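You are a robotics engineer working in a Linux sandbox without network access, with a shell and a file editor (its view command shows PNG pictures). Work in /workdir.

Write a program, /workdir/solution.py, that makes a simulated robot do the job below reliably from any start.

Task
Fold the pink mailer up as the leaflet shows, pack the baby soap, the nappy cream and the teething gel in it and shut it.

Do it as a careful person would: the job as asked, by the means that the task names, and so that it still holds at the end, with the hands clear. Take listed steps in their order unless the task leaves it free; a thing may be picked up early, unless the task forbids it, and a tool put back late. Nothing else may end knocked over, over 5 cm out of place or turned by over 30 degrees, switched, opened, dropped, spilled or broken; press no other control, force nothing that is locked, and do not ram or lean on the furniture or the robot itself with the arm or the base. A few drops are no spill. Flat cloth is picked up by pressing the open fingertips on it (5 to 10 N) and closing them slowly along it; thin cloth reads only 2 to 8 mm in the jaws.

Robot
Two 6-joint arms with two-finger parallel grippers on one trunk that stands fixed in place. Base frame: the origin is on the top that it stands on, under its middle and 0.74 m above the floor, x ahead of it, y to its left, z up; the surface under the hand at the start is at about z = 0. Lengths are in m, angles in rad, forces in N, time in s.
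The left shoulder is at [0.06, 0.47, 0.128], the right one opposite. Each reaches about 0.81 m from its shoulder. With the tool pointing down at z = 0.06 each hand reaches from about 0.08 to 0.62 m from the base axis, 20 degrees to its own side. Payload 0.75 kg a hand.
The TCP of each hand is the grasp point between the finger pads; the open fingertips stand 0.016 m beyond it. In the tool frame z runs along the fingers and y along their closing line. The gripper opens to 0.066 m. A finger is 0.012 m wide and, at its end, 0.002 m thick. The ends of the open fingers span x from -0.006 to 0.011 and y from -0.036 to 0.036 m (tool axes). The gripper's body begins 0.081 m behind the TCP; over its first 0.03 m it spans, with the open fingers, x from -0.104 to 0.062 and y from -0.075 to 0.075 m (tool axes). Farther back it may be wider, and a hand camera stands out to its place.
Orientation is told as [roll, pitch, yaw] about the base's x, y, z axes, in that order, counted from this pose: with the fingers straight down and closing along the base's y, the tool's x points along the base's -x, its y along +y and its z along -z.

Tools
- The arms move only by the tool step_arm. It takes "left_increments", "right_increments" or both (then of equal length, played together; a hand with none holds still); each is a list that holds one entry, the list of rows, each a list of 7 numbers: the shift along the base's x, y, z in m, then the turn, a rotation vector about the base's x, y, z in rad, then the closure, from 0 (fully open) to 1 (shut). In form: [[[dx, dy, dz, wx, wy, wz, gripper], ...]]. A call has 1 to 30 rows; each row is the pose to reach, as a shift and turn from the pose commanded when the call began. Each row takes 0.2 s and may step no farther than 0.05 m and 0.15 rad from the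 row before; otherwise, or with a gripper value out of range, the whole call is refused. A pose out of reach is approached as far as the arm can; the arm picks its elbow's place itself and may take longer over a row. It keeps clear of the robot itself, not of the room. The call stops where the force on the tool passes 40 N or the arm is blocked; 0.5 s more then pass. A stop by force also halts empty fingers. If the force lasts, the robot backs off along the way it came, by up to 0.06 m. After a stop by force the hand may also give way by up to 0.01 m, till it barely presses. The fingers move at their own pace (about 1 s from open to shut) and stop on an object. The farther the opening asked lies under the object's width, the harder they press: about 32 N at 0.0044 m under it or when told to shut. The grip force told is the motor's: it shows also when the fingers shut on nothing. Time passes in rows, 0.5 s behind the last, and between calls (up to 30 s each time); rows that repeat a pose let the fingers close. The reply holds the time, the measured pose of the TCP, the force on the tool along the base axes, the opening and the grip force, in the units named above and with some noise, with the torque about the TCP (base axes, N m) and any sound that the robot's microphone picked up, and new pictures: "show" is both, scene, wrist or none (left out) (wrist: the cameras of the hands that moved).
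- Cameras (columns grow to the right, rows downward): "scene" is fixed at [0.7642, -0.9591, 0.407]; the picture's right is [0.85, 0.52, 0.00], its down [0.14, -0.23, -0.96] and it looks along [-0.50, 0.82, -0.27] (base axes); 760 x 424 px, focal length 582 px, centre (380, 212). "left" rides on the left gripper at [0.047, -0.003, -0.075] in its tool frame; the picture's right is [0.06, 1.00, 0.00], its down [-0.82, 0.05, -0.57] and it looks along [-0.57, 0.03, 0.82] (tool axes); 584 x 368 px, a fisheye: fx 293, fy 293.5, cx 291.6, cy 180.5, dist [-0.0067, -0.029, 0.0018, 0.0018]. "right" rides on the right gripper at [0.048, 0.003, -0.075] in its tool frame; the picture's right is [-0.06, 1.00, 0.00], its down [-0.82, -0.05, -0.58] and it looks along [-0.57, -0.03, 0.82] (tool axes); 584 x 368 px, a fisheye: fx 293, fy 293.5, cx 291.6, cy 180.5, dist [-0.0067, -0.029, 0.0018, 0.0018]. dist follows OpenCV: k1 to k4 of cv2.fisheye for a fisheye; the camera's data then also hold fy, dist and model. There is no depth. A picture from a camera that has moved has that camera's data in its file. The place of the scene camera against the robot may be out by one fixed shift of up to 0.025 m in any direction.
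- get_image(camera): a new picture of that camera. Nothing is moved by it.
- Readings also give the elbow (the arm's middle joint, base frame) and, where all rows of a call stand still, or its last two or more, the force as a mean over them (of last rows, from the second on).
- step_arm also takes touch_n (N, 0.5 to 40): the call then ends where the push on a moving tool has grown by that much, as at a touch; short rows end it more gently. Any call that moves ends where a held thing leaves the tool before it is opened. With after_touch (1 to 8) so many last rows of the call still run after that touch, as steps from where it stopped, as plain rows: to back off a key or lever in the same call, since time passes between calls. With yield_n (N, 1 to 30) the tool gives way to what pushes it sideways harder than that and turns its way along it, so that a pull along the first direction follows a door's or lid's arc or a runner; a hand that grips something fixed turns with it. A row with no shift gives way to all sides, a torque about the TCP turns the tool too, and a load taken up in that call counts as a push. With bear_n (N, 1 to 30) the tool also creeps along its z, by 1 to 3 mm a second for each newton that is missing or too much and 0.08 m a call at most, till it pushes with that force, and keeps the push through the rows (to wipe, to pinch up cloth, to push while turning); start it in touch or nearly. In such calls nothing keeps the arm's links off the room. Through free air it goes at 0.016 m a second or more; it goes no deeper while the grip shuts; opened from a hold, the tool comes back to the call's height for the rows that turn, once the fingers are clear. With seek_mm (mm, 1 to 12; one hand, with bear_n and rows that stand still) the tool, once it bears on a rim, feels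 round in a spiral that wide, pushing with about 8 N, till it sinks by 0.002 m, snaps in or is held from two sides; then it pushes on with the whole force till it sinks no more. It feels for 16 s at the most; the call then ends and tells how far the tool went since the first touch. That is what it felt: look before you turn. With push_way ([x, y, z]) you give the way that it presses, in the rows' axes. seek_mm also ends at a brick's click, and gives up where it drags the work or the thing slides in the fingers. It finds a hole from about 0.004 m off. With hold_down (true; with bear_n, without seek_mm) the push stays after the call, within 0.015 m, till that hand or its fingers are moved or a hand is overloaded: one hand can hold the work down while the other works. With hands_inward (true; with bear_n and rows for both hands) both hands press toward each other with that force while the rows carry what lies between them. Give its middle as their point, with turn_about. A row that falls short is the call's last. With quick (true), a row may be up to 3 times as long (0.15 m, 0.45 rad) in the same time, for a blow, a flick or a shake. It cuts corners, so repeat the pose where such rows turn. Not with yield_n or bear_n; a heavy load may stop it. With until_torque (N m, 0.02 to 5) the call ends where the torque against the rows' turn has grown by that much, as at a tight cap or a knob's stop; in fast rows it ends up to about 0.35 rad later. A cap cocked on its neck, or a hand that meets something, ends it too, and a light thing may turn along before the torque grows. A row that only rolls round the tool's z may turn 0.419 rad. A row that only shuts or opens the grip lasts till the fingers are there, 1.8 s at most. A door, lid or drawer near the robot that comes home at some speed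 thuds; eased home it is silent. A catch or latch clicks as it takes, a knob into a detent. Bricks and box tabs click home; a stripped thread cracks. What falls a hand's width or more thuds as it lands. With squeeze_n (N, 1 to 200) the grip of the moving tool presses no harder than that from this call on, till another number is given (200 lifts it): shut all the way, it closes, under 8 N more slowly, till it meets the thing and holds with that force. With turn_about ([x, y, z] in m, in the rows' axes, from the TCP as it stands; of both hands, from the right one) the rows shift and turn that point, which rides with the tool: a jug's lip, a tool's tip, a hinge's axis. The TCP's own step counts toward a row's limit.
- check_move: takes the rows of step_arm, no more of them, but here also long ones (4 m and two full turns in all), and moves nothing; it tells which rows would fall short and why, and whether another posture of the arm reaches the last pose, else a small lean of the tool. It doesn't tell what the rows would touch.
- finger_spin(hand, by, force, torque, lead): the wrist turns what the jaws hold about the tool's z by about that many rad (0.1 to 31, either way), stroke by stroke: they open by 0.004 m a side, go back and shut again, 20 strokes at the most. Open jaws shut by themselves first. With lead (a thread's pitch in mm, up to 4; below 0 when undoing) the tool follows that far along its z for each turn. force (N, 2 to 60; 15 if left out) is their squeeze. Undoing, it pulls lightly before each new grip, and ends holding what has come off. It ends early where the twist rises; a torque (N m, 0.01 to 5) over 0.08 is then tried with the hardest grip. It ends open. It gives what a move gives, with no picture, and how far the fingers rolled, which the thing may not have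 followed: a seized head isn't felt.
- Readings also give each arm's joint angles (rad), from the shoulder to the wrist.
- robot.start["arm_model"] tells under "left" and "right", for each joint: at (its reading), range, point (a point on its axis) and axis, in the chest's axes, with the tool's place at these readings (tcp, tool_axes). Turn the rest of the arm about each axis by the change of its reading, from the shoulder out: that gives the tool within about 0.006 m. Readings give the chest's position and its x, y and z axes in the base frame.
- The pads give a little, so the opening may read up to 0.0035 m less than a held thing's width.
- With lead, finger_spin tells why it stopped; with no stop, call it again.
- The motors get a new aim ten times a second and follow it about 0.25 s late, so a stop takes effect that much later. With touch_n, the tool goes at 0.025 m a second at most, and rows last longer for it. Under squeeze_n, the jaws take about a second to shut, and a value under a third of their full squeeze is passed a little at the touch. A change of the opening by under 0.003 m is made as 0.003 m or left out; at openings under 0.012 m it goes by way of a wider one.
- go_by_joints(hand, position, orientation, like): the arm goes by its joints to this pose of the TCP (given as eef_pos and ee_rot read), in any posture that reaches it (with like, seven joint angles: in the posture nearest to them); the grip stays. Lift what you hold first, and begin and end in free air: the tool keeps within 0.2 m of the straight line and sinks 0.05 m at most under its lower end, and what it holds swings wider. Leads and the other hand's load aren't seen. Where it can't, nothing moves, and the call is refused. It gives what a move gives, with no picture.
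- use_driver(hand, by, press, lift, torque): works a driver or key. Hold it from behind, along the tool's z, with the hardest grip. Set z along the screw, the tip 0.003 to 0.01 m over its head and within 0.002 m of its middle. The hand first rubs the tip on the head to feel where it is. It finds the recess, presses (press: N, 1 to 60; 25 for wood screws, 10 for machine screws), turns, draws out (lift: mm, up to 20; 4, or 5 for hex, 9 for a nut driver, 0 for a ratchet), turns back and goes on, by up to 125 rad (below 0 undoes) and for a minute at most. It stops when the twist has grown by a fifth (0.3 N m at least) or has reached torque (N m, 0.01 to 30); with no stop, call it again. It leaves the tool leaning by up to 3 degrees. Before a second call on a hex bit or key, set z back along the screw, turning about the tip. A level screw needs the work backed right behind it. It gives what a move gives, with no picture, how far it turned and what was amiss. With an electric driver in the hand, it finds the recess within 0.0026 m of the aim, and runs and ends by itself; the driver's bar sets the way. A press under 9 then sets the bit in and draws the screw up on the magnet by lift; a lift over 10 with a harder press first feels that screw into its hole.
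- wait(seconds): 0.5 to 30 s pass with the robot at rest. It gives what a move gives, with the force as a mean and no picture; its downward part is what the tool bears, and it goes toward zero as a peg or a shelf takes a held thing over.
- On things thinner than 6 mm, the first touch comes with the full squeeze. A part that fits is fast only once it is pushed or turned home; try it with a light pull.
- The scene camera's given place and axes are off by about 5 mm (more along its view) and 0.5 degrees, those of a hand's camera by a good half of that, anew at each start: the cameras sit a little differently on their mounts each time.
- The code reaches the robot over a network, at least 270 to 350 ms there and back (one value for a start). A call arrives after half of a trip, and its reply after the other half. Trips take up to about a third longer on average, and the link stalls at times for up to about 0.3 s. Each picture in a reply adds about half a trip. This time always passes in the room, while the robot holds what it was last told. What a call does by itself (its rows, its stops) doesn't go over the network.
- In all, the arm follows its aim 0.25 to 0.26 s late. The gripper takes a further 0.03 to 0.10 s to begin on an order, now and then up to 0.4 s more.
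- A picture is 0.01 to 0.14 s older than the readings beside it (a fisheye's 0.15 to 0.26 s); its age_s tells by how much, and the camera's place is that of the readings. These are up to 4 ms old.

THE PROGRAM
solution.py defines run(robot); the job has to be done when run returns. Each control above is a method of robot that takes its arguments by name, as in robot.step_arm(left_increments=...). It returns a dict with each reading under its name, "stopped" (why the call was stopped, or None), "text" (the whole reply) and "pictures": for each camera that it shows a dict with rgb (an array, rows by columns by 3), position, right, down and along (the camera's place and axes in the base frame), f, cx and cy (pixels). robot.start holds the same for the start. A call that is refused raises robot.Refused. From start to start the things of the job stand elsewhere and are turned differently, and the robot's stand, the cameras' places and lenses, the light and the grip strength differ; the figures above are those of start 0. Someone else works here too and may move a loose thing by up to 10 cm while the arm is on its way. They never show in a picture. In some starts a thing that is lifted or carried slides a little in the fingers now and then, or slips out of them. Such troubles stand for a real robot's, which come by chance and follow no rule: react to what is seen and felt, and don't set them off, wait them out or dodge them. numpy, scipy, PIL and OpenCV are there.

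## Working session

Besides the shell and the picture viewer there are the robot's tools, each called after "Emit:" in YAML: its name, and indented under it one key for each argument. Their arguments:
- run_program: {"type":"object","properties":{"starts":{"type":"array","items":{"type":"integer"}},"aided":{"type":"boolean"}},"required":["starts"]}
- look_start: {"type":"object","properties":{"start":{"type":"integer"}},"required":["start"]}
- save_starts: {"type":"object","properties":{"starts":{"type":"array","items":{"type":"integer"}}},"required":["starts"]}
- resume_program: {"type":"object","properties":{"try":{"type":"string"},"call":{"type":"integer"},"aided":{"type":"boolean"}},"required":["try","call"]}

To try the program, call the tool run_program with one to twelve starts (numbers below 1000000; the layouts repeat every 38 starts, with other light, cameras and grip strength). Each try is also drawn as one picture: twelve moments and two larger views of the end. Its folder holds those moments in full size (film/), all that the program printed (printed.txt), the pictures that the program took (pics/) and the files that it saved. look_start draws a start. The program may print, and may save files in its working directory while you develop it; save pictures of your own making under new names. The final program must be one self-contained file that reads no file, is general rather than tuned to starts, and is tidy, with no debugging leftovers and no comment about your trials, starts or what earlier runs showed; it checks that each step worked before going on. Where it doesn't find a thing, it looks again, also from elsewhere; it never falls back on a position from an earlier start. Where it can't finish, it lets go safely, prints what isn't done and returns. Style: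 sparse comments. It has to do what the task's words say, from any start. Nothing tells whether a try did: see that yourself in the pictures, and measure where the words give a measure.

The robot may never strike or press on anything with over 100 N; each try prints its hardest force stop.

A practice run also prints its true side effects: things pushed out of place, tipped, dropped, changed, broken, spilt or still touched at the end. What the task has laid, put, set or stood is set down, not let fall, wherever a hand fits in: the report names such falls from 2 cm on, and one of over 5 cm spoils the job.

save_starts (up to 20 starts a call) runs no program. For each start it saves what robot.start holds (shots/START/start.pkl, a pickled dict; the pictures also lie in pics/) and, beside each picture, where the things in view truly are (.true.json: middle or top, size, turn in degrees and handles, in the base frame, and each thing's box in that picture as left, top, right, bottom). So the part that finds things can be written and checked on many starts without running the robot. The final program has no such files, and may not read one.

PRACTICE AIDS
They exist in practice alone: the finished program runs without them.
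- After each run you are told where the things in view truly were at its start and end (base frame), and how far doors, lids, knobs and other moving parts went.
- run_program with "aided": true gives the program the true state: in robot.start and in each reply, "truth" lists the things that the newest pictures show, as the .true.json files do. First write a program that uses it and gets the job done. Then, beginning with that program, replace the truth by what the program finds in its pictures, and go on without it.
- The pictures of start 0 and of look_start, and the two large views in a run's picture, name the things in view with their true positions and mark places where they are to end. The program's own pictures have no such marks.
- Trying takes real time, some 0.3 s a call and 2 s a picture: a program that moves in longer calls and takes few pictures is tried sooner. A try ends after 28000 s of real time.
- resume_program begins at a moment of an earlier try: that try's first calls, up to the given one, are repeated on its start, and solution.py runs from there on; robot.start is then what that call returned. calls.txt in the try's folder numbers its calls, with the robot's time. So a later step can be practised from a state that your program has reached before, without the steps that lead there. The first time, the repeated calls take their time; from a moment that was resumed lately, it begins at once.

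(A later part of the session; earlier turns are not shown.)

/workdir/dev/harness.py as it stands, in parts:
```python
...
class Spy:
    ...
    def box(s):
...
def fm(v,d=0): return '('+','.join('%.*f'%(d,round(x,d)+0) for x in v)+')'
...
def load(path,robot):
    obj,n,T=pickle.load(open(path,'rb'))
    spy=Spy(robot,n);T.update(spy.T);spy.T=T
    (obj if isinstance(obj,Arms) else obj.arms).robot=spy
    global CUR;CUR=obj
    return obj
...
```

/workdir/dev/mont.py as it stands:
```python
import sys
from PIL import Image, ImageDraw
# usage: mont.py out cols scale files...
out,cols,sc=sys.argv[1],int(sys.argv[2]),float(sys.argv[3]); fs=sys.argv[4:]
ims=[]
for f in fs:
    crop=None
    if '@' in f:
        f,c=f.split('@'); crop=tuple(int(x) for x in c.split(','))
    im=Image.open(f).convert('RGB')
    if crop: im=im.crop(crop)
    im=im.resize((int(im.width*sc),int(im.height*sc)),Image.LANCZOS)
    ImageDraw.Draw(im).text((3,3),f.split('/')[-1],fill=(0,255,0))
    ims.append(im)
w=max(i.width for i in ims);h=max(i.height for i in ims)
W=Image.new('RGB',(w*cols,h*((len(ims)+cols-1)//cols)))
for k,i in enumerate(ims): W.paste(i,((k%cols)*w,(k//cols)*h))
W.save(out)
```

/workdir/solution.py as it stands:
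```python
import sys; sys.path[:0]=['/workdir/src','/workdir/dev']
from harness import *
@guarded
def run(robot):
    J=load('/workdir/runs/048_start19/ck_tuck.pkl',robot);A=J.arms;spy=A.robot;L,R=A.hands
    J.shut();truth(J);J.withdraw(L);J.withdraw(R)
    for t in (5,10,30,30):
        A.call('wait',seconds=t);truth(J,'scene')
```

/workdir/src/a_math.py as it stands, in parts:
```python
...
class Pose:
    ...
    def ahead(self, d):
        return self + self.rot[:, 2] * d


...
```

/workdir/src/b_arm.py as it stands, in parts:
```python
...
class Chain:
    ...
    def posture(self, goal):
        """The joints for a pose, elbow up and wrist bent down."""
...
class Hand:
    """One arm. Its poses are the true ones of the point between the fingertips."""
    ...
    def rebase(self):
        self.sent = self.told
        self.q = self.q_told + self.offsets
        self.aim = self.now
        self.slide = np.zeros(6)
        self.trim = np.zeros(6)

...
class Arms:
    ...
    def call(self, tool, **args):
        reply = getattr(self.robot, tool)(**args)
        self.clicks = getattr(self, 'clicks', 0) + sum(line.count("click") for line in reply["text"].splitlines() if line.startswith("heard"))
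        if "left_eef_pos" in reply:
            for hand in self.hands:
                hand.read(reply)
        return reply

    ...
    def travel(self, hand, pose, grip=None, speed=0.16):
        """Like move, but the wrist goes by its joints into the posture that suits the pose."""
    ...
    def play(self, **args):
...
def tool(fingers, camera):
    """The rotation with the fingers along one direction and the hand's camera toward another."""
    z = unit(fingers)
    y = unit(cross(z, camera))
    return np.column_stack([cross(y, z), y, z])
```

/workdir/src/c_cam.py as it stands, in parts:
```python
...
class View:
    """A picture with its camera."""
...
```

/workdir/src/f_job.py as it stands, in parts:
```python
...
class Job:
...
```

View /tmp/a.png

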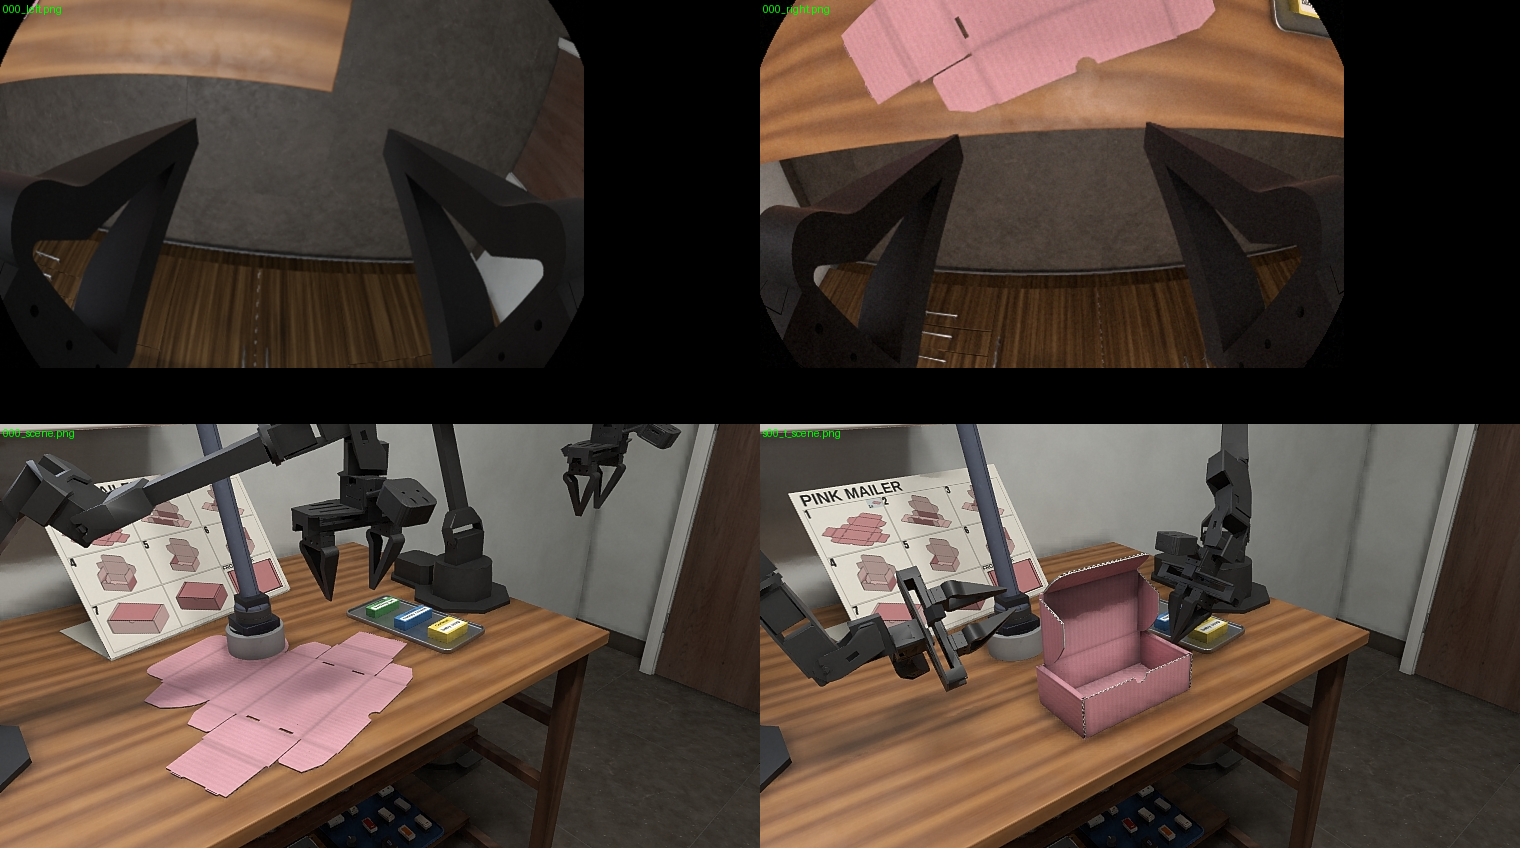

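```bash
cd /workdir && for r in 018 034 040 042 046 047 048; do echo "== $r"; sed -n '3,$p' runs/${r}_start19/solution.py | cut -c1-330; done; grep -h 'pinch\|hold\|squeezed' runs/034_start19/log.txt runs/047_start19/log.txt runs/048_start19/log.txt | cut -c1-110
```

```text
== 018
def run(robot):
    J=load('/workdir/runs/014_start19/ck_hold.pkl',robot);A=J.arms;spy=A.robot;L,R=A.hands
    truth(J);b=J.box
    J.withdraw(L)
    J.press((L,touching(b.at(-165,60,3),-EZ,b.tool((-0.15,-0.4,-1),(-0.3,1,0))),0.2),force=12)
    A.travel((R,Pose(b.at(-100,-170,90),b.tool((0,0.4,-0.9),(-1,0,0)))))
    A.play();save(J,A,'lidhold')
    for dy,dz in ((0,0),(2,1.5),(-2,-1.5),(-3,1.5)):
        truth(J);J.box.pose=J.box.pose+J.box.way(0,dy,dz)*MM
        J.pry(R,'wing-',51.4,8,8)
    truth(J)
    J.pry(R,'wing-',51.4,8,90)
    truth(J,guess={'wing-':50});b=J.box
    save(J,A,'wing')
== 034
@guarded
def run(robot):
    J=load('/workdir/runs/018_start19/ck_lidhold.pkl',robot);A=J.arms;spy=A.robot;L,R=A.hands
    truth(J)
    b=J.box;J.withdraw(L);J.press((L,touching(b.at(-150,20,3),-EZ,b.tool((0,-0.5,-1),(0,1,0))),0.3),force=14);truth(J)
    J.front_wall();truth(J,guess={'front':90,'front ear+':-20,'front ear-':-20});b=J.box;save(J,A,'front');need(b.bend['front']>83)
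    A.travel(R,Pose(b.at(-100,-170,110),b.tool((0,0.4,-0.9),(-1,0,0))))
    J.pry(R,'wing-',51.4,8,85);truth(J,guess={'wing-':45});b=J.box;need(b.bend['wing-']>35)
    J.withdraw(L)
    J.press((L,touching(b.at(-5,190,3),-EZ,b.tool((0,-0.5,-1),(0,1,0))),0),force=12)
    truth(J);J.back_wall();truth(J,guess={'back':70});save(J,A,'back')
    J.back_crease();truth(J,guess={'back':90,'back ear+':-20,'back ear-':-20});save(J,A,'walls')
    J.ears(-1);truth(J);b=J.box
    J.press((R,touching(b.at(-10,-190,3),-EZ,b.tool((0,0.4,-1),(0,-1,0))),0),force=12)
    J.withdraw(L)
    J.ears(1);truth(J);b=J.box;need(b.bend['back ear+']>60)
    J.withdraw(R)
    J.press((L,touching(b.at(12,55,3),-EZ,b.tool((0,-0.36,-1),(-1,0,0))),1),force=14)
    truth(J);save(J,A,'ears')
    J.pry(R,'top-',66.7,5,85);truth(J,guess={'inner-':39});need(J.box.bend['inner-']+J.box.bend['top-']>25)
    save(J,A,'pried')
    J.side_wall(-1);truth(J)
    save(J,A,'side')
== 040
@guarded
def run(robot):
    J=load('/workdir/runs/034_start19/ck_walls.pkl',robot);A=J.arms;spy=A.robot;L,R=A.hands
    truth(J)
    J.ear(-1,-1);J.snap()
    J.ear(-1,1)
    truth(J)
    save(J,A,'ears1')
== 042
@guarded
def run(robot):
    J=load('/workdir/runs/040_start19/ck_ears1.pkl',robot);A=J.arms;spy=A.robot;L,R=A.hands
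    truth(J);b=J.box
    J.press((R,touching(b.at(-10,-190,3),-EZ,b.tool((0,0.4,-1),(0,-1,0))),0),force=14)
    J.withdraw(L)
    J.ear(1,-1);truth(J);J.ear(1,1);truth(J);b=J.box;need(b.bend['back ear+']>60)
    J.withdraw(R)
    A.move((L,L.aim+0.08*EZ))
    J.press((L,touching(b.at(8,42,3),-EZ,b.tool((-0.15,-0.36,-1),(-1,0,0))),1),force=14)
    truth(J);save(J,A,'ears')
    J.side_wall(-1)
    truth(J)
    save(J,A,'side')
== 046
@guarded
def run(robot):
    J=load('/workdir/runs/042_start19/ck_back.pkl',robot);A=J.arms;spy=A.robot;L,R=A.hands
    truth(J);b=J.box
    J.roll(-1)
    J.withdraw(L);A.move((L,L.aim+b.way(0.03,0.15,0.03)))
    J.seat(-1)
    J.withdraw(R,by=0.07);truth(J)
    A.move(J.astride(-1,95,35)[:2]);A.move((R,None,1),rows=4);J.note('hold',R)
    J.shift(R,on_table(0.265,-0.11,-14*DEG));A.play();A.relax(R,-6*EZ);J.note('moved',R)
    truth(J);save(J,A,'side1')
    J.side_wall(1);truth(J);J.roll(1);J.seat(1);J.withdraw(L)
    truth(J)
    save(J,A,'side2')
== 047
@guarded
def run(robot):
    J=load('/workdir/runs/046_start19/ck_side1.pkl',robot);A=J.arms;spy=A.robot;L,R=A.hands
    J.shift(R,on_table(0.26,-0.09,-14*DEG));A.play();A.relax(R,-8*EZ)
    truth(J,guess={'outer+':0,'top+':0});J.box.bend.update({'outer+':0,'top+':0})
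    J.side_wall(1);truth(J);J.roll(1);J.let_go(1);J.seat(1)
    truth(J)
    save(J,A,'side2')
    A.move((L,L.aim+J.box.way(0.02,0.09,0.04)))
    J.flap('wing+');truth(J)
    A.move((L,L.aim+J.box.way(0.08,0.02,0.02)))
    A.travel(L,Pose((0.29,0.22,0.13),tool((0,-0.7,-1),(0,1,0))),1)
    J.shift(R,on_table(0.245,0.04,0));truth(J);J.box.pose=J.box.pose if type(robot).__name__!='Fake' else on_table(0.245,0.04,0)
    J.press((L,Pose(J.box.at(20,95,64.5),J.box.tool((0,-0.7,-1),(0,1,0))),1),force=12)
    J.let_go(-1);J.seat(-1);A.move((R,R.aim+J.box.way(0.02,-0.09,0.04)))
    truth(J)
    J.flap('wing-');truth(J)
    save(J,A,'wings')
    hold=J.take_tuck()
    J.carry(R,'tuck',hold,{'tuck':100,'lid':0});J.note('tuck',R)
    save(J,A,'shut')
    for lid,tuck in ((25,100),(45,104),(58,111),(66,108),(67,101)):
        J.carry(R,'tuck',hold,{'tuck':tuck,'lid':lid});J.snap();J.note('lid',R)
    A.move((R,None,0.8),rows=4);J.note('open',R)
    A.move((R,R.aim.ahead(-0.07)));truth(J)
    A.call('wait',seconds=5);truth(J)
== 048
@guarded
def run(robot):
    J=load('/workdir/runs/047_start19/ck_wings.pkl',robot);A=J.arms;spy=A.robot;L,R=A.hands
    J.tuck();truth(J,guess={'tuck':48})
    save(J,A,'tuck')
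    J.shut();truth(J)
    for t in (5,10,30,30):
        A.call('wait',seconds=t);truth(J,'right','scene')
[47] pinch r@(100,-60,14) e(-0.3,0.6,0.8) F(0,0,0) g2.6 | box(301,-92,3) y13.1 t2 F=10
[128] pinch r@(-188,-105,30) e(-1.0,1.1,1.1) F(0,-2,0) g1.9 | box(299,-92,2) y11.8 F=86 fe+=-15 w-=55
[322] squeezed l@(-2,93,13) e(-1.1,-1.6,1.0) F(-4,3,1) g8.2 | box(263,-91,2) y-14.8 B=89 be+=90 be-=90 F=90 fe
[350] squeezed l@(-54,65,110) e(1.7,0.2,-1.7) F(4,-1,0) g4.5 | box(264,-91,2) y-14.8 B=91 be+=90 be-=90 F=89 f
[393] squeezed r@(-55,-65,111) e(0.9,-0.2,-1.0) F(1,3,1) g4.8 | box(245,41,2) y0.9 B=90 be+=90 be-=90 F=91 fe+
[402] pinch r@(-59,-70,199) e(0.9,0.0,-1.3) F(0,0,0) g1.8 | box(245,40,2) y1.3 B=90 be+=90 F=90 fe+=90 i+=90 o
[401] pinch r@(-59,-69,201) e(0.3,-0.8,0.3) F(1,1,0) g1.8 | box(245,41,2) y1.0 B=90 be+=90 F=90 fe+=90 i+=90 o
```

```bash
cd /workdir && python3 dev/mont.py /tmp/a.png 7 0.28 $(for i in $(seq 0 37); do echo shots/$i/pics/000_scene.png; done)
```

```text
(no output)
```

View /tmp/a.png

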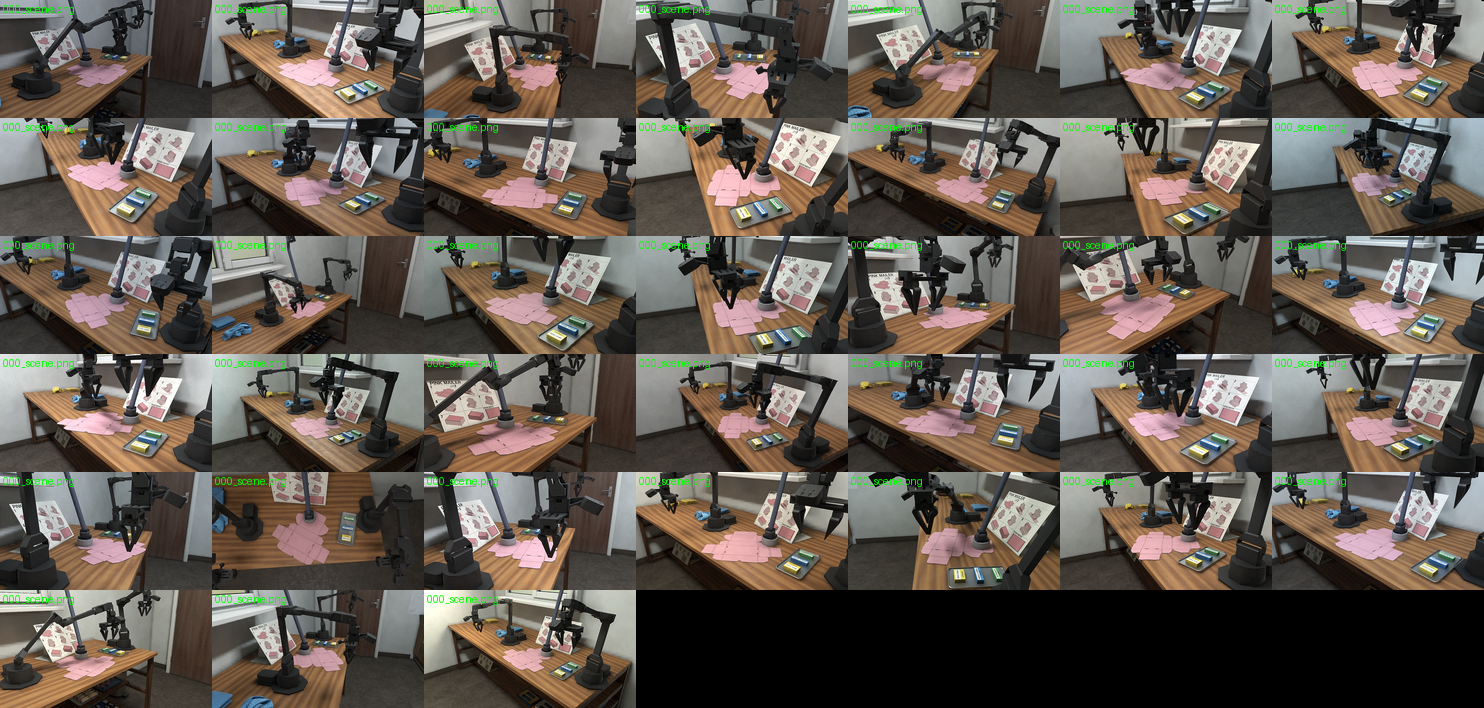

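```bash
cd /workdir && cat > solution.py <<'E'
import sys; sys.path[:0]=['/workdir/src','/workdir/dev']
from harness import *
SURVEY=(((0.22,0.15,0.21),(-0.4,-0.3,-1),(-1,0,0)),
        ((0.20,0.12,0.11),(0,-0.45,-1),(0,-1,0)),
        ((0.26,0.13,0.12),(-0.5,-0.2,-1),(-1,1,0)),
        ((0.17,0.13,0.13),(0.15,-0.15,-1),(0.3,1,0)),
        ((0.22,0.17,0.10),(-0.1,-1,-0.6),(-1,0,0.4)))
def run(robot):
    spy=Spy(robot);J=Job(spy);A=J.arms;L,R=A.hands
    for h in A.hands:
        A.call('go_by_joints',hand=h.name,position=[0.28,0.3*h.side,0.25],orientation=[0,0,0]);h.rebase();h.sent=Pose([0.28,0.3*h.side,0.25],DOWN)
    V=[]
    for p,f,c in SURVEY:
        for h in A.hands:
            m=vec(1,h.side,1);A.travel(h,Pose(m*p+(0,-0.055,0),tool(m*f,m*c)),speed=0.22)
        A.play()
        for h in A.hands: V.append(View(A.call('get_image',camera=h.name)['pictures'][h.name],h))
    A.travel(L,Pose((0.2,0.2,0.2),tool((0,0,-1),(0,1,0))))
    A.travel(L,Pose((0.12,0.28,0.0),tool((0,0.4,-1),(0,1,0))).ahead(-0.17));A.play()
    V.append(View(A.call('get_image',camera='left')['pictures']['left'],L))
    pickle.dump((V,spy.T,spy.box()),open('survey.pkl','wb'))
E
python3 - <<'E'
import sys;sys.path[:0]=['src','dev']
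from harness import *
import solution
st=pickle.load(open('shots/19/start.pkl','rb'))
for n in ('left','right'):
    h=Hand(st,n)
    for p,f,c in solution.SURVEY:
        m=vec(1,h.side,1);q,e=h.chain.posture(Pose(m*p+(0,-0.055,0),tool(m*f,m*c))@TIP.inv());print(n,fm(q,2),round(e,4))
h=Hand(st,'left');q,e=h.chain.posture(Pose((0.12,0.28,0.0),tool((0,0.4,-1),(0,1,0))).ahead(-0.17)@TIP.inv());print(fm(q,2),e)
E
```

```text
left (0.92,0.13,1.49,0.46,1.53,0.85) 0.0
left (1.15,0.03,1.95,0.24,0.78,2.58) 0.0
left (0.88,0.41,1.39,0.47,1.51,-0.02) 0.0
left (1.36,0.09,1.76,-0.13,1.13,-0.47) 0.0
left (0.75,-0.05,2.44,1.63,0.75,-0.29) 0.0
right (0.71,-0.13,1.81,0.45,1.57,0.63) 0.0
right (0.97,-0.28,2.29,0.33,0.80,2.35) 0.0
right (0.70,0.16,1.77,0.43,1.47,-0.23) 0.0
right (1.28,-0.25,2.14,-0.11,1.08,-0.55) 0.0
right (0.32,-0.22,2.64,1.34,1.04,-0.34) 0.0
(1.39,-0.03,1.85,-0.07,1.70,-0.17) 8.444788810077008e-09
```

Emit:
run_program:
  starts: [0,1,3,7,10,13,15,21,22,29,35,37]
  aided: true

```text
start 0: the program ran to its end; ended at 62 s after 25 calls; force stops 0; side effects: none; picture: runs/050_start0/film.png
truly, at the start (base frame, m): pink mailer middle [0.219, -0.086, 0.002], turned 89.0 degrees; baby soap middle [0.185, 0.297, 0.014], turned 94.0 degrees; pink mailer inside top [0.215, -0.086, 0.003], turned 89.0 degrees; nappy cream middle [0.103, 0.291, 0.014], turned 94.0 degrees; teething gel middle [0.023, 0.286, 0.013], turned 94.0 degrees; pink mailer right front ear middle [0.307, 0.032, 0.002], turned to -0.0 degrees (shut 90.0, open 0.0); pink mailer right outer wall middle [0.222, 0.043, 0.002], turned to -0.0 degrees (shut 90.0, open 0.0); pink mailer right wall top middle [0.223, 0.077, 0.002], turned to 0.0 degrees (shut 90.0, open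 0.0); pink mailer front wall middle [0.305, -0.088, 0.002], turned to 0.0 degrees (shut 90.0, open 0.0); pink mailer right inner wall middle [0.223, 0.11, 0.002], turned to 0.0 degrees (shut 90.0, open 0.0); pink mailer right back ear middle [0.136, 0.036, 0.002], turned to 0.0 degrees (shut 90.0, open 0.0); pink mailer back wall middle [0.132, -0.084, 0.002], turned to -0.0 degrees (shut 90.0, open 0.0); pink mailer left front ear middle [0.301, -0.208, 0.002], turned to -0.0 degrees (shut 90.0, open 0.0); pink mailer left outer wall middle [0.216, -0.215, 0.002], turned to -0.0 degrees (shut 90.0, open 0.0); pink mailer right lid wing middle [0.048, 0.028, 0.002], turned to 0.0 degrees (shut 90.0, open 0.0); pink mailer lid middle [0.046, -0.082, 0.002], turned to -0.0 degrees (shut 90.0, open 0.0)
truly, at the end (base frame, m): pink mailer middle [0.219, -0.086, 0.002], turned 89.0 degrees; baby soap middle [0.185, 0.297, 0.014], turned 94.0 degrees; pink mailer inside top [0.215, -0.086, 0.003], turned 89.0 degrees; nappy cream middle [0.103, 0.291, 0.014], turned 94.0 degrees; teething gel middle [0.023, 0.286, 0.013], turned 94.0 degrees; pink mailer left wall top middle [0.215, -0.249, 0.002], turned to 0.0 degrees (shut 90.0, open 0.0); pink mailer left outer wall middle [0.216, -0.215, 0.002], turned to -0.0 degrees (shut 90.0, open 0.0); pink mailer left inner wall middle [0.214, -0.282, 0.002], turned to 0.0 degrees (shut 90.0, open 0.0); pink mailer left front ear middle [0.301, -0.208, 0.002], turned to -0.0 degrees (shut 90.0, open 0.0); pink mailer left back ear middle [0.13, -0.204, 0.002], turned to 0.0 degrees (shut 90.0, open 0.0); gift tray middle [0.103, 0.291, 0.006], turned 94.0 degrees; pink mailer front wall middle [0.305, -0.088, 0.002], turned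 to 0.0 degrees (shut 90.0, open 0.0); pink mailer back wall middle [0.132, -0.084, 0.002], turned to -0.0 degrees (shut 90.0, open 0.0); pink mailer left lid wing middle [0.043, -0.191, 0.002], turned to 0.0 degrees (shut 90.0, open 0.0); pink mailer right inner wall middle [0.223, 0.11, 0.002], turned to 0.0 degrees (shut 90.0, open 0.0); pink mailer right wall top middle [0.223, 0.077, 0.002], turned to 0.0 degrees (shut 90.0, open 0.0)
truly, parts that move: pink mailer right front ear turns from 90 (shut) to 0 (open) degrees: -0 at the start, -0 to -0 on the way, -0 at the end; pink mailer right outer wall turns from 90 (shut) to 0 (open) degrees: -0 at the start, -0 to -0 on the way, -0 at the end; pink mailer right wall top turns from 90 (shut) to 0 (open) degrees: 0 at the start, 0 to 0 on the way, 0 at the end; pink mailer front wall turns from 90 (shut) to 0 (open) degrees: 0 at the start, 0 to 0 on the way, 0 at the end; pink mailer right inner wall turns from 90 (shut) to 0 (open) degrees: 0 at the start, 0 to 0 on the way, 0 at the end; pink mailer right back ear turns from 90 (shut) to 0 (open) degrees: 0 at the start, 0 to 0 on the way, 0 at the end; pink mailer back wall turns from 90 (shut) to 0 (open) degrees: -0 at the start, -0 to -0 on the way, -0 at the end; pink mailer left front ear turns from 90 (shut) to 0 (open) degrees: -0 at the start, -0 to -0 on the way, -0 at the end

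start 1: the program ran to its end; ended at 63 s after 25 calls; force stops 0; side effects: none; picture: runs/050_start1/film.png
truly, at the start (base frame, m): pink mailer middle [0.186, -0.083, 0.002], turned 101.0 degrees; baby soap middle [0.188, 0.255, 0.014], turned 79.0 degrees; pink mailer inside top [0.182, -0.084, 0.003], turned 101.0 degrees; nappy cream middle [0.108, 0.271, 0.014], turned 79.0 degrees; teething gel middle [0.029, 0.286, 0.013], turned 79.0 degrees; pink mailer left inner wall middle [0.225, -0.276, 0.002], turned to 0.0 degrees (shut 90.0, open 0.0); pink mailer left wall top middle [0.218, -0.243, 0.002], turned to 0.0 degrees (shut 90.0, open 0.0); pink mailer left front ear middle [0.294, -0.184, 0.002], turned to -0.0 degrees (shut 90.0, open 0.0); pink mailer left outer wall middle [0.212, -0.21, 0.002], turned to -0.0 degrees (shut 90.0, open 0.0); gift tray middle [0.108, 0.271, 0.006], turned 79.0 degrees; pink mailer left back ear middle [0.126, -0.218, 0.002], turned to 0.0 degrees (shut 90.0, open 0.0)
truly, at the end (base frame, m): pink mailer middle [0.186, -0.083, 0.002], turned 101.0 degrees; baby soap middle [0.188, 0.255, 0.014], turned 79.0 degrees; pink mailer inside top [0.182, -0.084, 0.003], turned 101.0 degrees; nappy cream middle [0.108, 0.271, 0.014], turned 79.0 degrees; teething gel middle [0.029, 0.286, 0.013], turned 79.0 degrees; pink mailer left wall top middle [0.218, -0.243, 0.002], turned to 0.0 degrees (shut 90.0, open 0.0); pink mailer left outer wall middle [0.212, -0.21, 0.002], turned to -0.0 degrees (shut 90.0, open 0.0); pink mailer left inner wall middle [0.225, -0.276, 0.002], turned to 0.0 degrees (shut 90.0, open 0.0); pink mailer left front ear middle [0.294, -0.184, 0.002], turned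 to -0.0 degrees (shut 90.0, open 0.0); pink mailer left back ear middle [0.126, -0.218, 0.002], turned to 0.0 degrees (shut 90.0, open 0.0); gift tray middle [0.108, 0.271, 0.006], turned 79.0 degrees; pink mailer right inner wall middle [0.147, 0.109, 0.002], turned to 0.0 degrees (shut 90.0, open 0.0); pink mailer front wall middle [0.271, -0.066, 0.002], turned to 0.0 degrees (shut 90.0, open 0.0); pink mailer back wall middle [0.101, -0.101, 0.002], turned to -0.0 degrees (shut 90.0, open 0.0); pink mailer left lid wing middle [0.038, -0.225, 0.002], turned to 0.0 degrees (shut 90.0, open 0.0); pink mailer right wall top middle [0.154, 0.076, 0.002], turned to 0.0 degrees (shut 90.0, open 0.0)
truly, parts that move: pink mailer left inner wall turns from 90 (shut) to 0 (open) degrees: 0 at the start, 0 to 0 on the way, 0 at the end; pink mailer left wall top turns from 90 (shut) to 0 (open) degrees: 0 at the start, 0 to 0 on the way, 0 at the end; pink mailer left front ear turns from 90 (shut) to 0 (open) degrees: -0 at the start, -0 to -0 on the way, -0 at the end; pink mailer left outer wall turns from 90 (shut) to 0 (open) degrees: -0 at the start, -0 to -0 on the way, -0 at the end; pink mailer left back ear turns from 90 (shut) to 0 (open) degrees: 0 at the start, 0 to 0 on the way, 0 at the end; pink mailer right inner wall turns from 90 (shut) to 0 (open) degrees: 0 at the start, 0 to 0 on the way, 0 at the end; pink mailer right front ear turns from 90 (shut) to 0 (open) degrees: -0 at the start, -0 to -0 on the way, -0 at the end; pink mailer right wall top turns from 90 (shut) to 0 (open) degrees: 0 at the start, 0 to 0 on the way, 0 at the end

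start 3: the program ran to its end; ended at 62 s after 25 calls; force stops 0; side effects: none; picture: runs/050_start3/film.png
truly, at the start (base frame, m): pink mailer middle [0.205, -0.008, 0.002], turned 81.0 degrees; baby soap middle [0.161, 0.293, 0.014], turned 104.0 degrees; pink mailer inside top [0.201, -0.007, 0.003], turned 81.0 degrees; nappy cream middle [0.081, 0.273, 0.014], turned 104.0 degrees; teething gel middle [0.004, 0.253, 0.013], turned 104.0 degrees; pink mailer right inner wall middle [0.238, 0.186, 0.002], turned to 0.0 degrees (shut 90.0, open 0.0); pink mailer left inner wall middle [0.173, -0.201, 0.002], turned to 0.0 degrees (shut 90.0, open 0.0); gift tray middle [0.081, 0.273, 0.006], turned 104.0 degrees; pink mailer left front ear middle [0.27, -0.14, 0.002], turned to -0.0 degrees (shut 90.0, open 0.0); pink mailer right wall top middle [0.232, 0.153, 0.002], turned to 0.0 degrees (shut 90.0, open 0.0); pink mailer left wall top middle [0.179, -0.168, 0.002], turned to 0.0 degrees (shut 90.0, open 0.0); pink mailer right outer wall middle [0.227, 0.12, 0.002], turned to -0.0 degrees (shut 90.0, open 0.0); pink mailer right front ear middle [0.31, 0.097, 0.002], turned to -0.0 degrees (shut 90.0, open 0.0); pink mailer left outer wall middle [0.184, -0.135, 0.002], turned to -0.0 degrees (shut 90.0, open 0.0)
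truly, at the end (base frame, m): pink mailer middle [0.205, -0.008, 0.002], turned 81.0 degrees; baby soap middle [0.161, 0.293, 0.014], turned 104.0 degrees; pink mailer inside top [0.201, -0.007, 0.003], turned 81.0 degrees; nappy cream middle [0.081, 0.273, 0.014], turned 104.0 degrees; teething gel middle [0.004, 0.253, 0.013], turned 104.0 degrees; pink mailer left inner wall middle [0.173, -0.201, 0.002], turned to 0.0 degrees (shut 90.0, open 0.0); pink mailer left wall top middle [0.179, -0.168, 0.002], turned to 0.0 degrees (shut 90.0, open 0.0); pink mailer left outer wall middle [0.184, -0.135, 0.002], turned to -0.0 degrees (shut 90.0, open 0.0); pink mailer left front ear middle [0.27, -0.14, 0.002], turned to -0.0 degrees (shut 90.0, open 0.0); gift tray middle [0.081, 0.273, 0.006], turned 104.0 degrees; pink mailer right back ear middle [0.141, 0.125, 0.002], turned to 0.0 degrees (shut 90.0, open 0.0); pink mailer left back ear middle [0.101, -0.112, 0.002], turned to 0.0 degrees (shut 90.0, open 0.0); pink mailer right lid wing middle [0.053, 0.129, 0.002], turned to 0.0 degrees (shut 90.0, open 0.0); pink mailer right inner wall middle [0.238, 0.186, 0.002], turned to 0.0 degrees (shut 90.0, open 0.0); pink mailer right wall top middle [0.232, 0.153, 0.002], turned to 0.0 degrees (shut 90.0, open 0.0); pink mailer right outer wall middle [0.227, 0.12, 0.002], turned to -0.0 degrees (shut 90.0, open 0.0)
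truly, parts that move: pink mailer right inner wall turns from 90 (shut) to 0 (open) degrees: 0 at the start, 0 to 0 on the way, 0 at the end; pink mailer left inner wall turns from 90 (shut) to 0 (open) degrees: 0 at the start, 0 to 0 on the way, 0 at the end; pink mailer left front ear turns from 90 (shut) to 0 (open) degrees: -0 at the start, -0 to -0 on the way, -0 at the end; pink mailer right wall top turns from 90 (shut) to 0 (open) degrees: 0 at the start, 0 to 0 on the way, 0 at the end; pink mailer left wall top turns from 90 (shut) to 0 (open) degrees: 0 at the start, 0 to 0 on the way, 0 at the end; pink mailer right outer wall turns from 90 (shut) to 0 (open) degrees: -0 at the start, -0 to -0 on the way, -0 at the end; pink mailer right front ear turns from 90 (shut) to 0 (open) degrees: -0 at the start, -0 to -0 on the way, -0 at the end; pink mailer left outer wall turns from 90 (shut) to 0 (open) degrees: -0 at the start, -0 to -0 on the way, -0 at the end

start 7: the program ran to its end; ended at 60 s after 25 calls; force stops 0; side effects: none; picture: runs/050_start7/film.png
truly, at the start (base frame, m): pink mailer middle [0.184, -0.09, 0.002], turned 111.0 degrees; baby soap middle [0.203, 0.294, 0.014], turned 115.0 degrees; pink mailer inside top [0.18, -0.091, 0.003], turned 111.0 degrees; nappy cream middle [0.128, 0.26, 0.014], turned 115.0 degrees; teething gel middle [0.056, 0.227, 0.013], turned 115.0 degrees; pink mailer left inner wall middle [0.253, -0.273, 0.002], turned to 0.0 degrees (shut 90.0, open 0.0); pink mailer left wall top middle [0.242, -0.242, 0.002], turned to 0.0 degrees (shut 90.0, open 0.0); gift tray middle [0.128, 0.26, 0.006], turned 115.0 degrees; pink mailer left outer wall middle [0.23, -0.21,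 0.002], turned to -0.0 degrees (shut 90.0, open 0.0); pink mailer left front ear middle [0.307, -0.171, 0.002], turned to -0.0 degrees (shut 90.0, open 0.0); pink mailer left back ear middle [0.146, -0.232, 0.002], turned to 0.0 degrees (shut 90.0, open 0.0); pink mailer right front ear middle [0.221, 0.053, 0.002], turned to -0.0 degrees (shut 90.0, open 0.0); pink mailer right inner wall middle [0.114, 0.094, 0.002], turned to 0.0 degrees (shut 90.0, open 0.0); pink mailer left lid wing middle [0.061, -0.253, 0.002], turned to 0.0 degrees (shut 90.0, open 0.0)
truly, at the end (base frame, m): pink mailer middle [0.184, -0.09, 0.002], turned 111.0 degrees; baby soap middle [0.203, 0.294, 0.014], turned 115.0 degrees; pink mailer inside top [0.18, -0.091, 0.003], turned 111.0 degrees; nappy cream middle [0.128, 0.26, 0.014], turned 115.0 degrees; teething gel middle [0.056, 0.227, 0.013], turned 115.0 degrees; pink mailer left wall top middle [0.242, -0.242, 0.002], turned to 0.0 degrees (shut 90.0, open 0.0); pink mailer left outer wall middle [0.23, -0.21, 0.002], turned to -0.0 degrees (shut 90.0, open 0.0); pink mailer left inner wall middle [0.253, -0.273, 0.002], turned to 0.0 degrees (shut 90.0, open 0.0); pink mailer left back ear middle [0.146, -0.232, 0.002], turned to 0.0 degrees (shut 90.0, open 0.0); pink mailer left front ear middle [0.307, -0.171, 0.002], turned to -0.0 degrees (shut 90.0, open 0.0); gift tray middle [0.128, 0.26, 0.006], turned 115.0 degrees; pink mailer left lid wing middle [0.061, -0.253, 0.002], turned to 0.0 degrees (shut 90.0, open 0.0); pink mailer back wall middle [0.102, -0.12, 0.002], turned to -0.0 degrees (shut 90.0, open 0.0); pink mailer right inner wall middle [0.114, 0.094, 0.002], turned to 0.0 degrees (shut 90.0, open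 0.0); pink mailer front wall middle [0.265, -0.059, 0.002], turned to 0.0 degrees (shut 90.0, open 0.0); pink mailer right wall top middle [0.126, 0.063, 0.002], turned to 0.0 degrees (shut 90.0, open 0.0)
truly, parts that move: pink mailer left inner wall turns from 90 (shut) to 0 (open) degrees: 0 at the start, 0 to 0 on the way, 0 at the end; pink mailer left wall top turns from 90 (shut) to 0 (open) degrees: 0 at the start, 0 to 0 on the way, 0 at the end; pink mailer left outer wall turns from 90 (shut) to 0 (open) degrees: -0 at the start, -0 to -0 on the way, -0 at the end; pink mailer left front ear turns from 90 (shut) to 0 (open) degrees: -0 at the start, -0 to -0 on the way, -0 at the end; pink mailer left back ear turns from 90 (shut) to 0 (open) degrees: 0 at the start, 0 to 0 on the way, 0 at the end; pink mailer right front ear turns from 90 (shut) to 0 (open) degrees: -0 at the start, -0 to -0 on the way, -0 at the end; pink mailer right inner wall turns from 90 (shut) to 0 (open) degrees: 0 at the start, 0 to 0 on the way, 0 at the end; pink mailer left lid wing turns from 90 (shut) to 0 (open) degrees: 0 at the start, 0 to 0 on the way, 0 at the end

start 10: the program ran to its end; ended at 60 s after 25 calls; force stops 0; side effects: none; picture: runs/050_start10/film.png
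truly, at the start (base frame, m): pink mailer middle [0.193, -0.04, 0.002], turned 66.0 degrees; baby soap middle [0.232, 0.262, 0.014], turned 92.0 degrees; pink mailer inside top [0.189, -0.038, 0.003], turned 66.0 degrees; nappy cream middle [0.15, 0.259, 0.014], turned 92.0 degrees; teething gel middle [0.07, 0.257, 0.013], turned 92.0 degrees; gift tray middle [0.15, 0.259, 0.006], turned 92.0 degrees; pink mailer right inner wall middle [0.274, 0.139, 0.002], turned to 0.0 degrees (shut 90.0, open 0.0); pink mailer right wall top middle [0.26, 0.109, 0.002], turned to 0.0 degrees (shut 90.0, open 0.0); pink mailer right back ear middle [0.164, 0.105, 0.002], turned to 0.0 degrees (shut 90.0, open 0.0); pink mailer right outer wall middle [0.246, 0.078, 0.002], turned to -0.0 degrees (shut 90.0, open 0.0); pink mailer left front ear middle [0.221, -0.184, 0.002], turned to -0.0 degrees (shut 90.0, open 0.0); pink mailer right lid wing middle [0.08, 0.132, 0.002], turned to 0.0 degrees (shut 90.0, open 0.0); pink mailer right front ear middle [0.32, 0.034, 0.002], turned to -0.0 degrees (shut 90.0, open 0.0); pink mailer left inner wall middle [0.112, -0.218, 0.002], turned to 0.0 degrees (shut 90.0, open 0.0); pink mailer left wall top middle [0.126, -0.188, 0.002], turned to 0.0 degrees (shut 90.0, open 0.0)
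truly, at the end (base frame, m): pink mailer middle [0.193, -0.04, 0.002], turned 66.0 degrees; baby soap middle [0.232, 0.262, 0.014], turned 92.0 degrees; pink mailer inside top [0.189, -0.038, 0.003], turned 66.0 degrees; nappy cream middle [0.15, 0.259, 0.014], turned 92.0 degrees; teething gel middle [0.07, 0.257, 0.013], turned 92.0 degrees; pink mailer left front ear middle [0.221, -0.184, 0.002], turned to -0.0 degrees (shut 90.0, open 0.0); pink mailer left wall top middle [0.126, -0.188, 0.002], turned to 0.0 degrees (shut 90.0, open 0.0); pink mailer left inner wall middle [0.112, -0.218, 0.002], turned to 0.0 degrees (shut 90.0, open 0.0); pink mailer left outer wall middle [0.14, -0.157, 0.002], turned to -0.0 degrees (shut 90.0, open 0.0); gift tray middle [0.15, 0.259, 0.006], turned 92.0 degrees; pink mailer right lid wing middle [0.08, 0.132, 0.002], turned to 0.0 degrees (shut 90.0, open 0.0); pink mailer front wall middle [0.272, -0.075, 0.002], turned to 0.0 degrees (shut 90.0, open 0.0); pink mailer right back ear middle [0.164, 0.105, 0.002], turned to 0.0 degrees (shut 90.0, open 0.0); pink mailer left back ear middle [0.065, -0.114, 0.002], turned to 0.0 degrees (shut 90.0, open 0.0); pink mailer right inner wall middle [0.274, 0.139, 0.002], turned to 0.0 degrees (shut 90.0, open 0.0); pink mailer right wall top middle [0.26, 0.109, 0.002], turned to 0.0 degrees (shut 90.0, open 0.0)
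truly, parts that move: pink mailer right inner wall turns from 90 (shut) to 0 (open) degrees: 0 at the start, 0 to 0 on the way, 0 at the end; pink mailer right wall top turns from 90 (shut) to 0 (open) degrees: 0 at the start, 0 to 0 on the way, 0 at the end; pink mailer right back ear turns from 90 (shut) to 0 (open) degrees: 0 at the start, 0 to 0 on the way, 0 at the end; pink mailer right outer wall turns from 90 (shut) to 0 (open) degrees: -0 at the start, -0 to -0 on the way, -0 at the end; pink mailer left front ear turns from 90 (shut) to 0 (open) degrees: -0 at the start, -0 to -0 on the way, -0 at the end; pink mailer right lid wing turns from 90 (shut) to 0 (open) degrees: 0 at the start, 0 to 0 on the way, 0 at the end; pink mailer right front ear turns from 90 (shut) to 0 (open) degrees: -0 at the start, -0 to -0 on the way, -0 at the end; pink mailer left inner wall turns from 90 (shut) to 0 (open) degrees: 0 at the start, 0 to 0 on the way, 0 at the end

start 13: the program ran to its end; ended at 62 s after 25 calls; force stops 0; side effects: none; picture: runs/050_start13/film.png
truly, at the start (base frame, m): pink mailer middle [0.226, -0.036, 0.002], turned 87.0 degrees; baby soap middle [0.179, 0.29, 0.014], turned 109.0 degrees; pink mailer inside top [0.222, -0.036, 0.003], turned 87.0 degrees; nappy cream middle [0.101, 0.263, 0.014], turned 109.0 degrees; teething gel middle [0.025, 0.238, 0.013], turned 109.0 degrees; pink mailer front wall middle [0.312, -0.04, 0.002], turned to 0.0 degrees (shut 90.0, open 0.0); pink mailer right front ear middle [0.318, 0.079, 0.002], turned to -0.0 degrees (shut 90.0, open 0.0); pink mailer right outer wall middle [0.233, 0.093, 0.002], turned to -0.0 degrees (shut 90.0, open 0.0); pink mailer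 right wall top middle [0.235, 0.127, 0.002], turned to 0.0 degrees (shut 90.0, open 0.0); pink mailer back wall middle [0.139, -0.031, 0.002], turned to -0.0 degrees (shut 90.0, open 0.0); pink mailer right inner wall middle [0.236, 0.16, 0.002], turned to 0.0 degrees (shut 90.0, open 0.0); pink mailer left front ear middle [0.305, -0.16, 0.002], turned to -0.0 degrees (shut 90.0, open 0.0); pink mailer right back ear middle [0.147, 0.089, 0.002], turned to 0.0 degrees (shut 90.0, open 0.0); pink mailer left outer wall middle [0.219, -0.165, 0.002], turned to -0.0 degrees (shut 90.0, open 0.0); pink mailer left wall top middle [0.217, -0.198, 0.002], turned to 0.0 degrees (shut 90.0, open 0.0); pink mailer left back ear middle [0.134, -0.151, 0.002], turned to 0.0 degrees (shut 90.0, open 0.0)
truly, at the end (base frame, m): pink mailer middle [0.226, -0.036, 0.002], turned 87.0 degrees; baby soap middle [0.179, 0.29, 0.014], turned 109.0 degrees; pink mailer inside top [0.222, -0.036, 0.003], turned 87.0 degrees; nappy cream middle [0.101, 0.263, 0.014], turned 109.0 degrees; teething gel middle [0.025, 0.238, 0.013], turned 109.0 degrees; pink mailer left inner wall middle [0.215, -0.232, 0.002], turned to 0.0 degrees (shut 90.0, open 0.0); pink mailer left wall top middle [0.217, -0.198, 0.002], turned to 0.0 degrees (shut 90.0, open 0.0); pink mailer left outer wall middle [0.219, -0.165, 0.002], turned to -0.0 degrees (shut 90.0, open 0.0); pink mailer left front ear middle [0.305, -0.16, 0.002], turned to -0.0 degrees (shut 90.0, open 0.0); gift tray middle [0.101, 0.263, 0.006], turned 109.0 degrees; pink mailer left back ear middle [0.134, -0.151, 0.002], turned to 0.0 degrees (shut 90.0, open 0.0); pink mailer right inner wall middle [0.236, 0.16, 0.002], turned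 to 0.0 degrees (shut 90.0, open 0.0); pink mailer right back ear middle [0.147, 0.089, 0.002], turned to 0.0 degrees (shut 90.0, open 0.0); pink mailer right wall top middle [0.235, 0.127, 0.002], turned to 0.0 degrees (shut 90.0, open 0.0); pink mailer right lid wing middle [0.059, 0.083, 0.002], turned to 0.0 degrees (shut 90.0, open 0.0); pink mailer right outer wall middle [0.233, 0.093, 0.002], turned to -0.0 degrees (shut 90.0, open 0.0)
truly, parts that move: pink mailer front wall turns from 90 (shut) to 0 (open) degrees: 0 at the start, 0 to 0 on the way, 0 at the end; pink mailer right front ear turns from 90 (shut) to 0 (open) degrees: -0 at the start, -0 to -0 on the way, -0 at the end; pink mailer right outer wall turns from 90 (shut) to 0 (open) degrees: -0 at the start, -0 to -0 on the way, -0 at the end; pink mailer right wall top turns from 90 (shut) to 0 (open) degrees: 0 at the start, 0 to 0 on the way, 0 at the end; pink mailer back wall turns from 90 (shut) to 0 (open) degrees: -0 at the start, -0 to -0 on the way, -0 at the end; pink mailer right inner wall turns from 90 (shut) to 0 (open) degrees: 0 at the start, 0 to 0 on the way, 0 at the end; pink mailer left front ear turns from 90 (shut) to 0 (open) degrees: -0 at the start, -0 to -0 on the way, -0 at the end; pink mailer right back ear turns from 90 (shut) to 0 (open) degrees: 0 at the start, 0 to 0 on the way, 0 at the end

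start 15: the program ran to its end; ended at 61 s after 25 calls; force stops 0; side effects: none; picture: runs/050_start15/film.png
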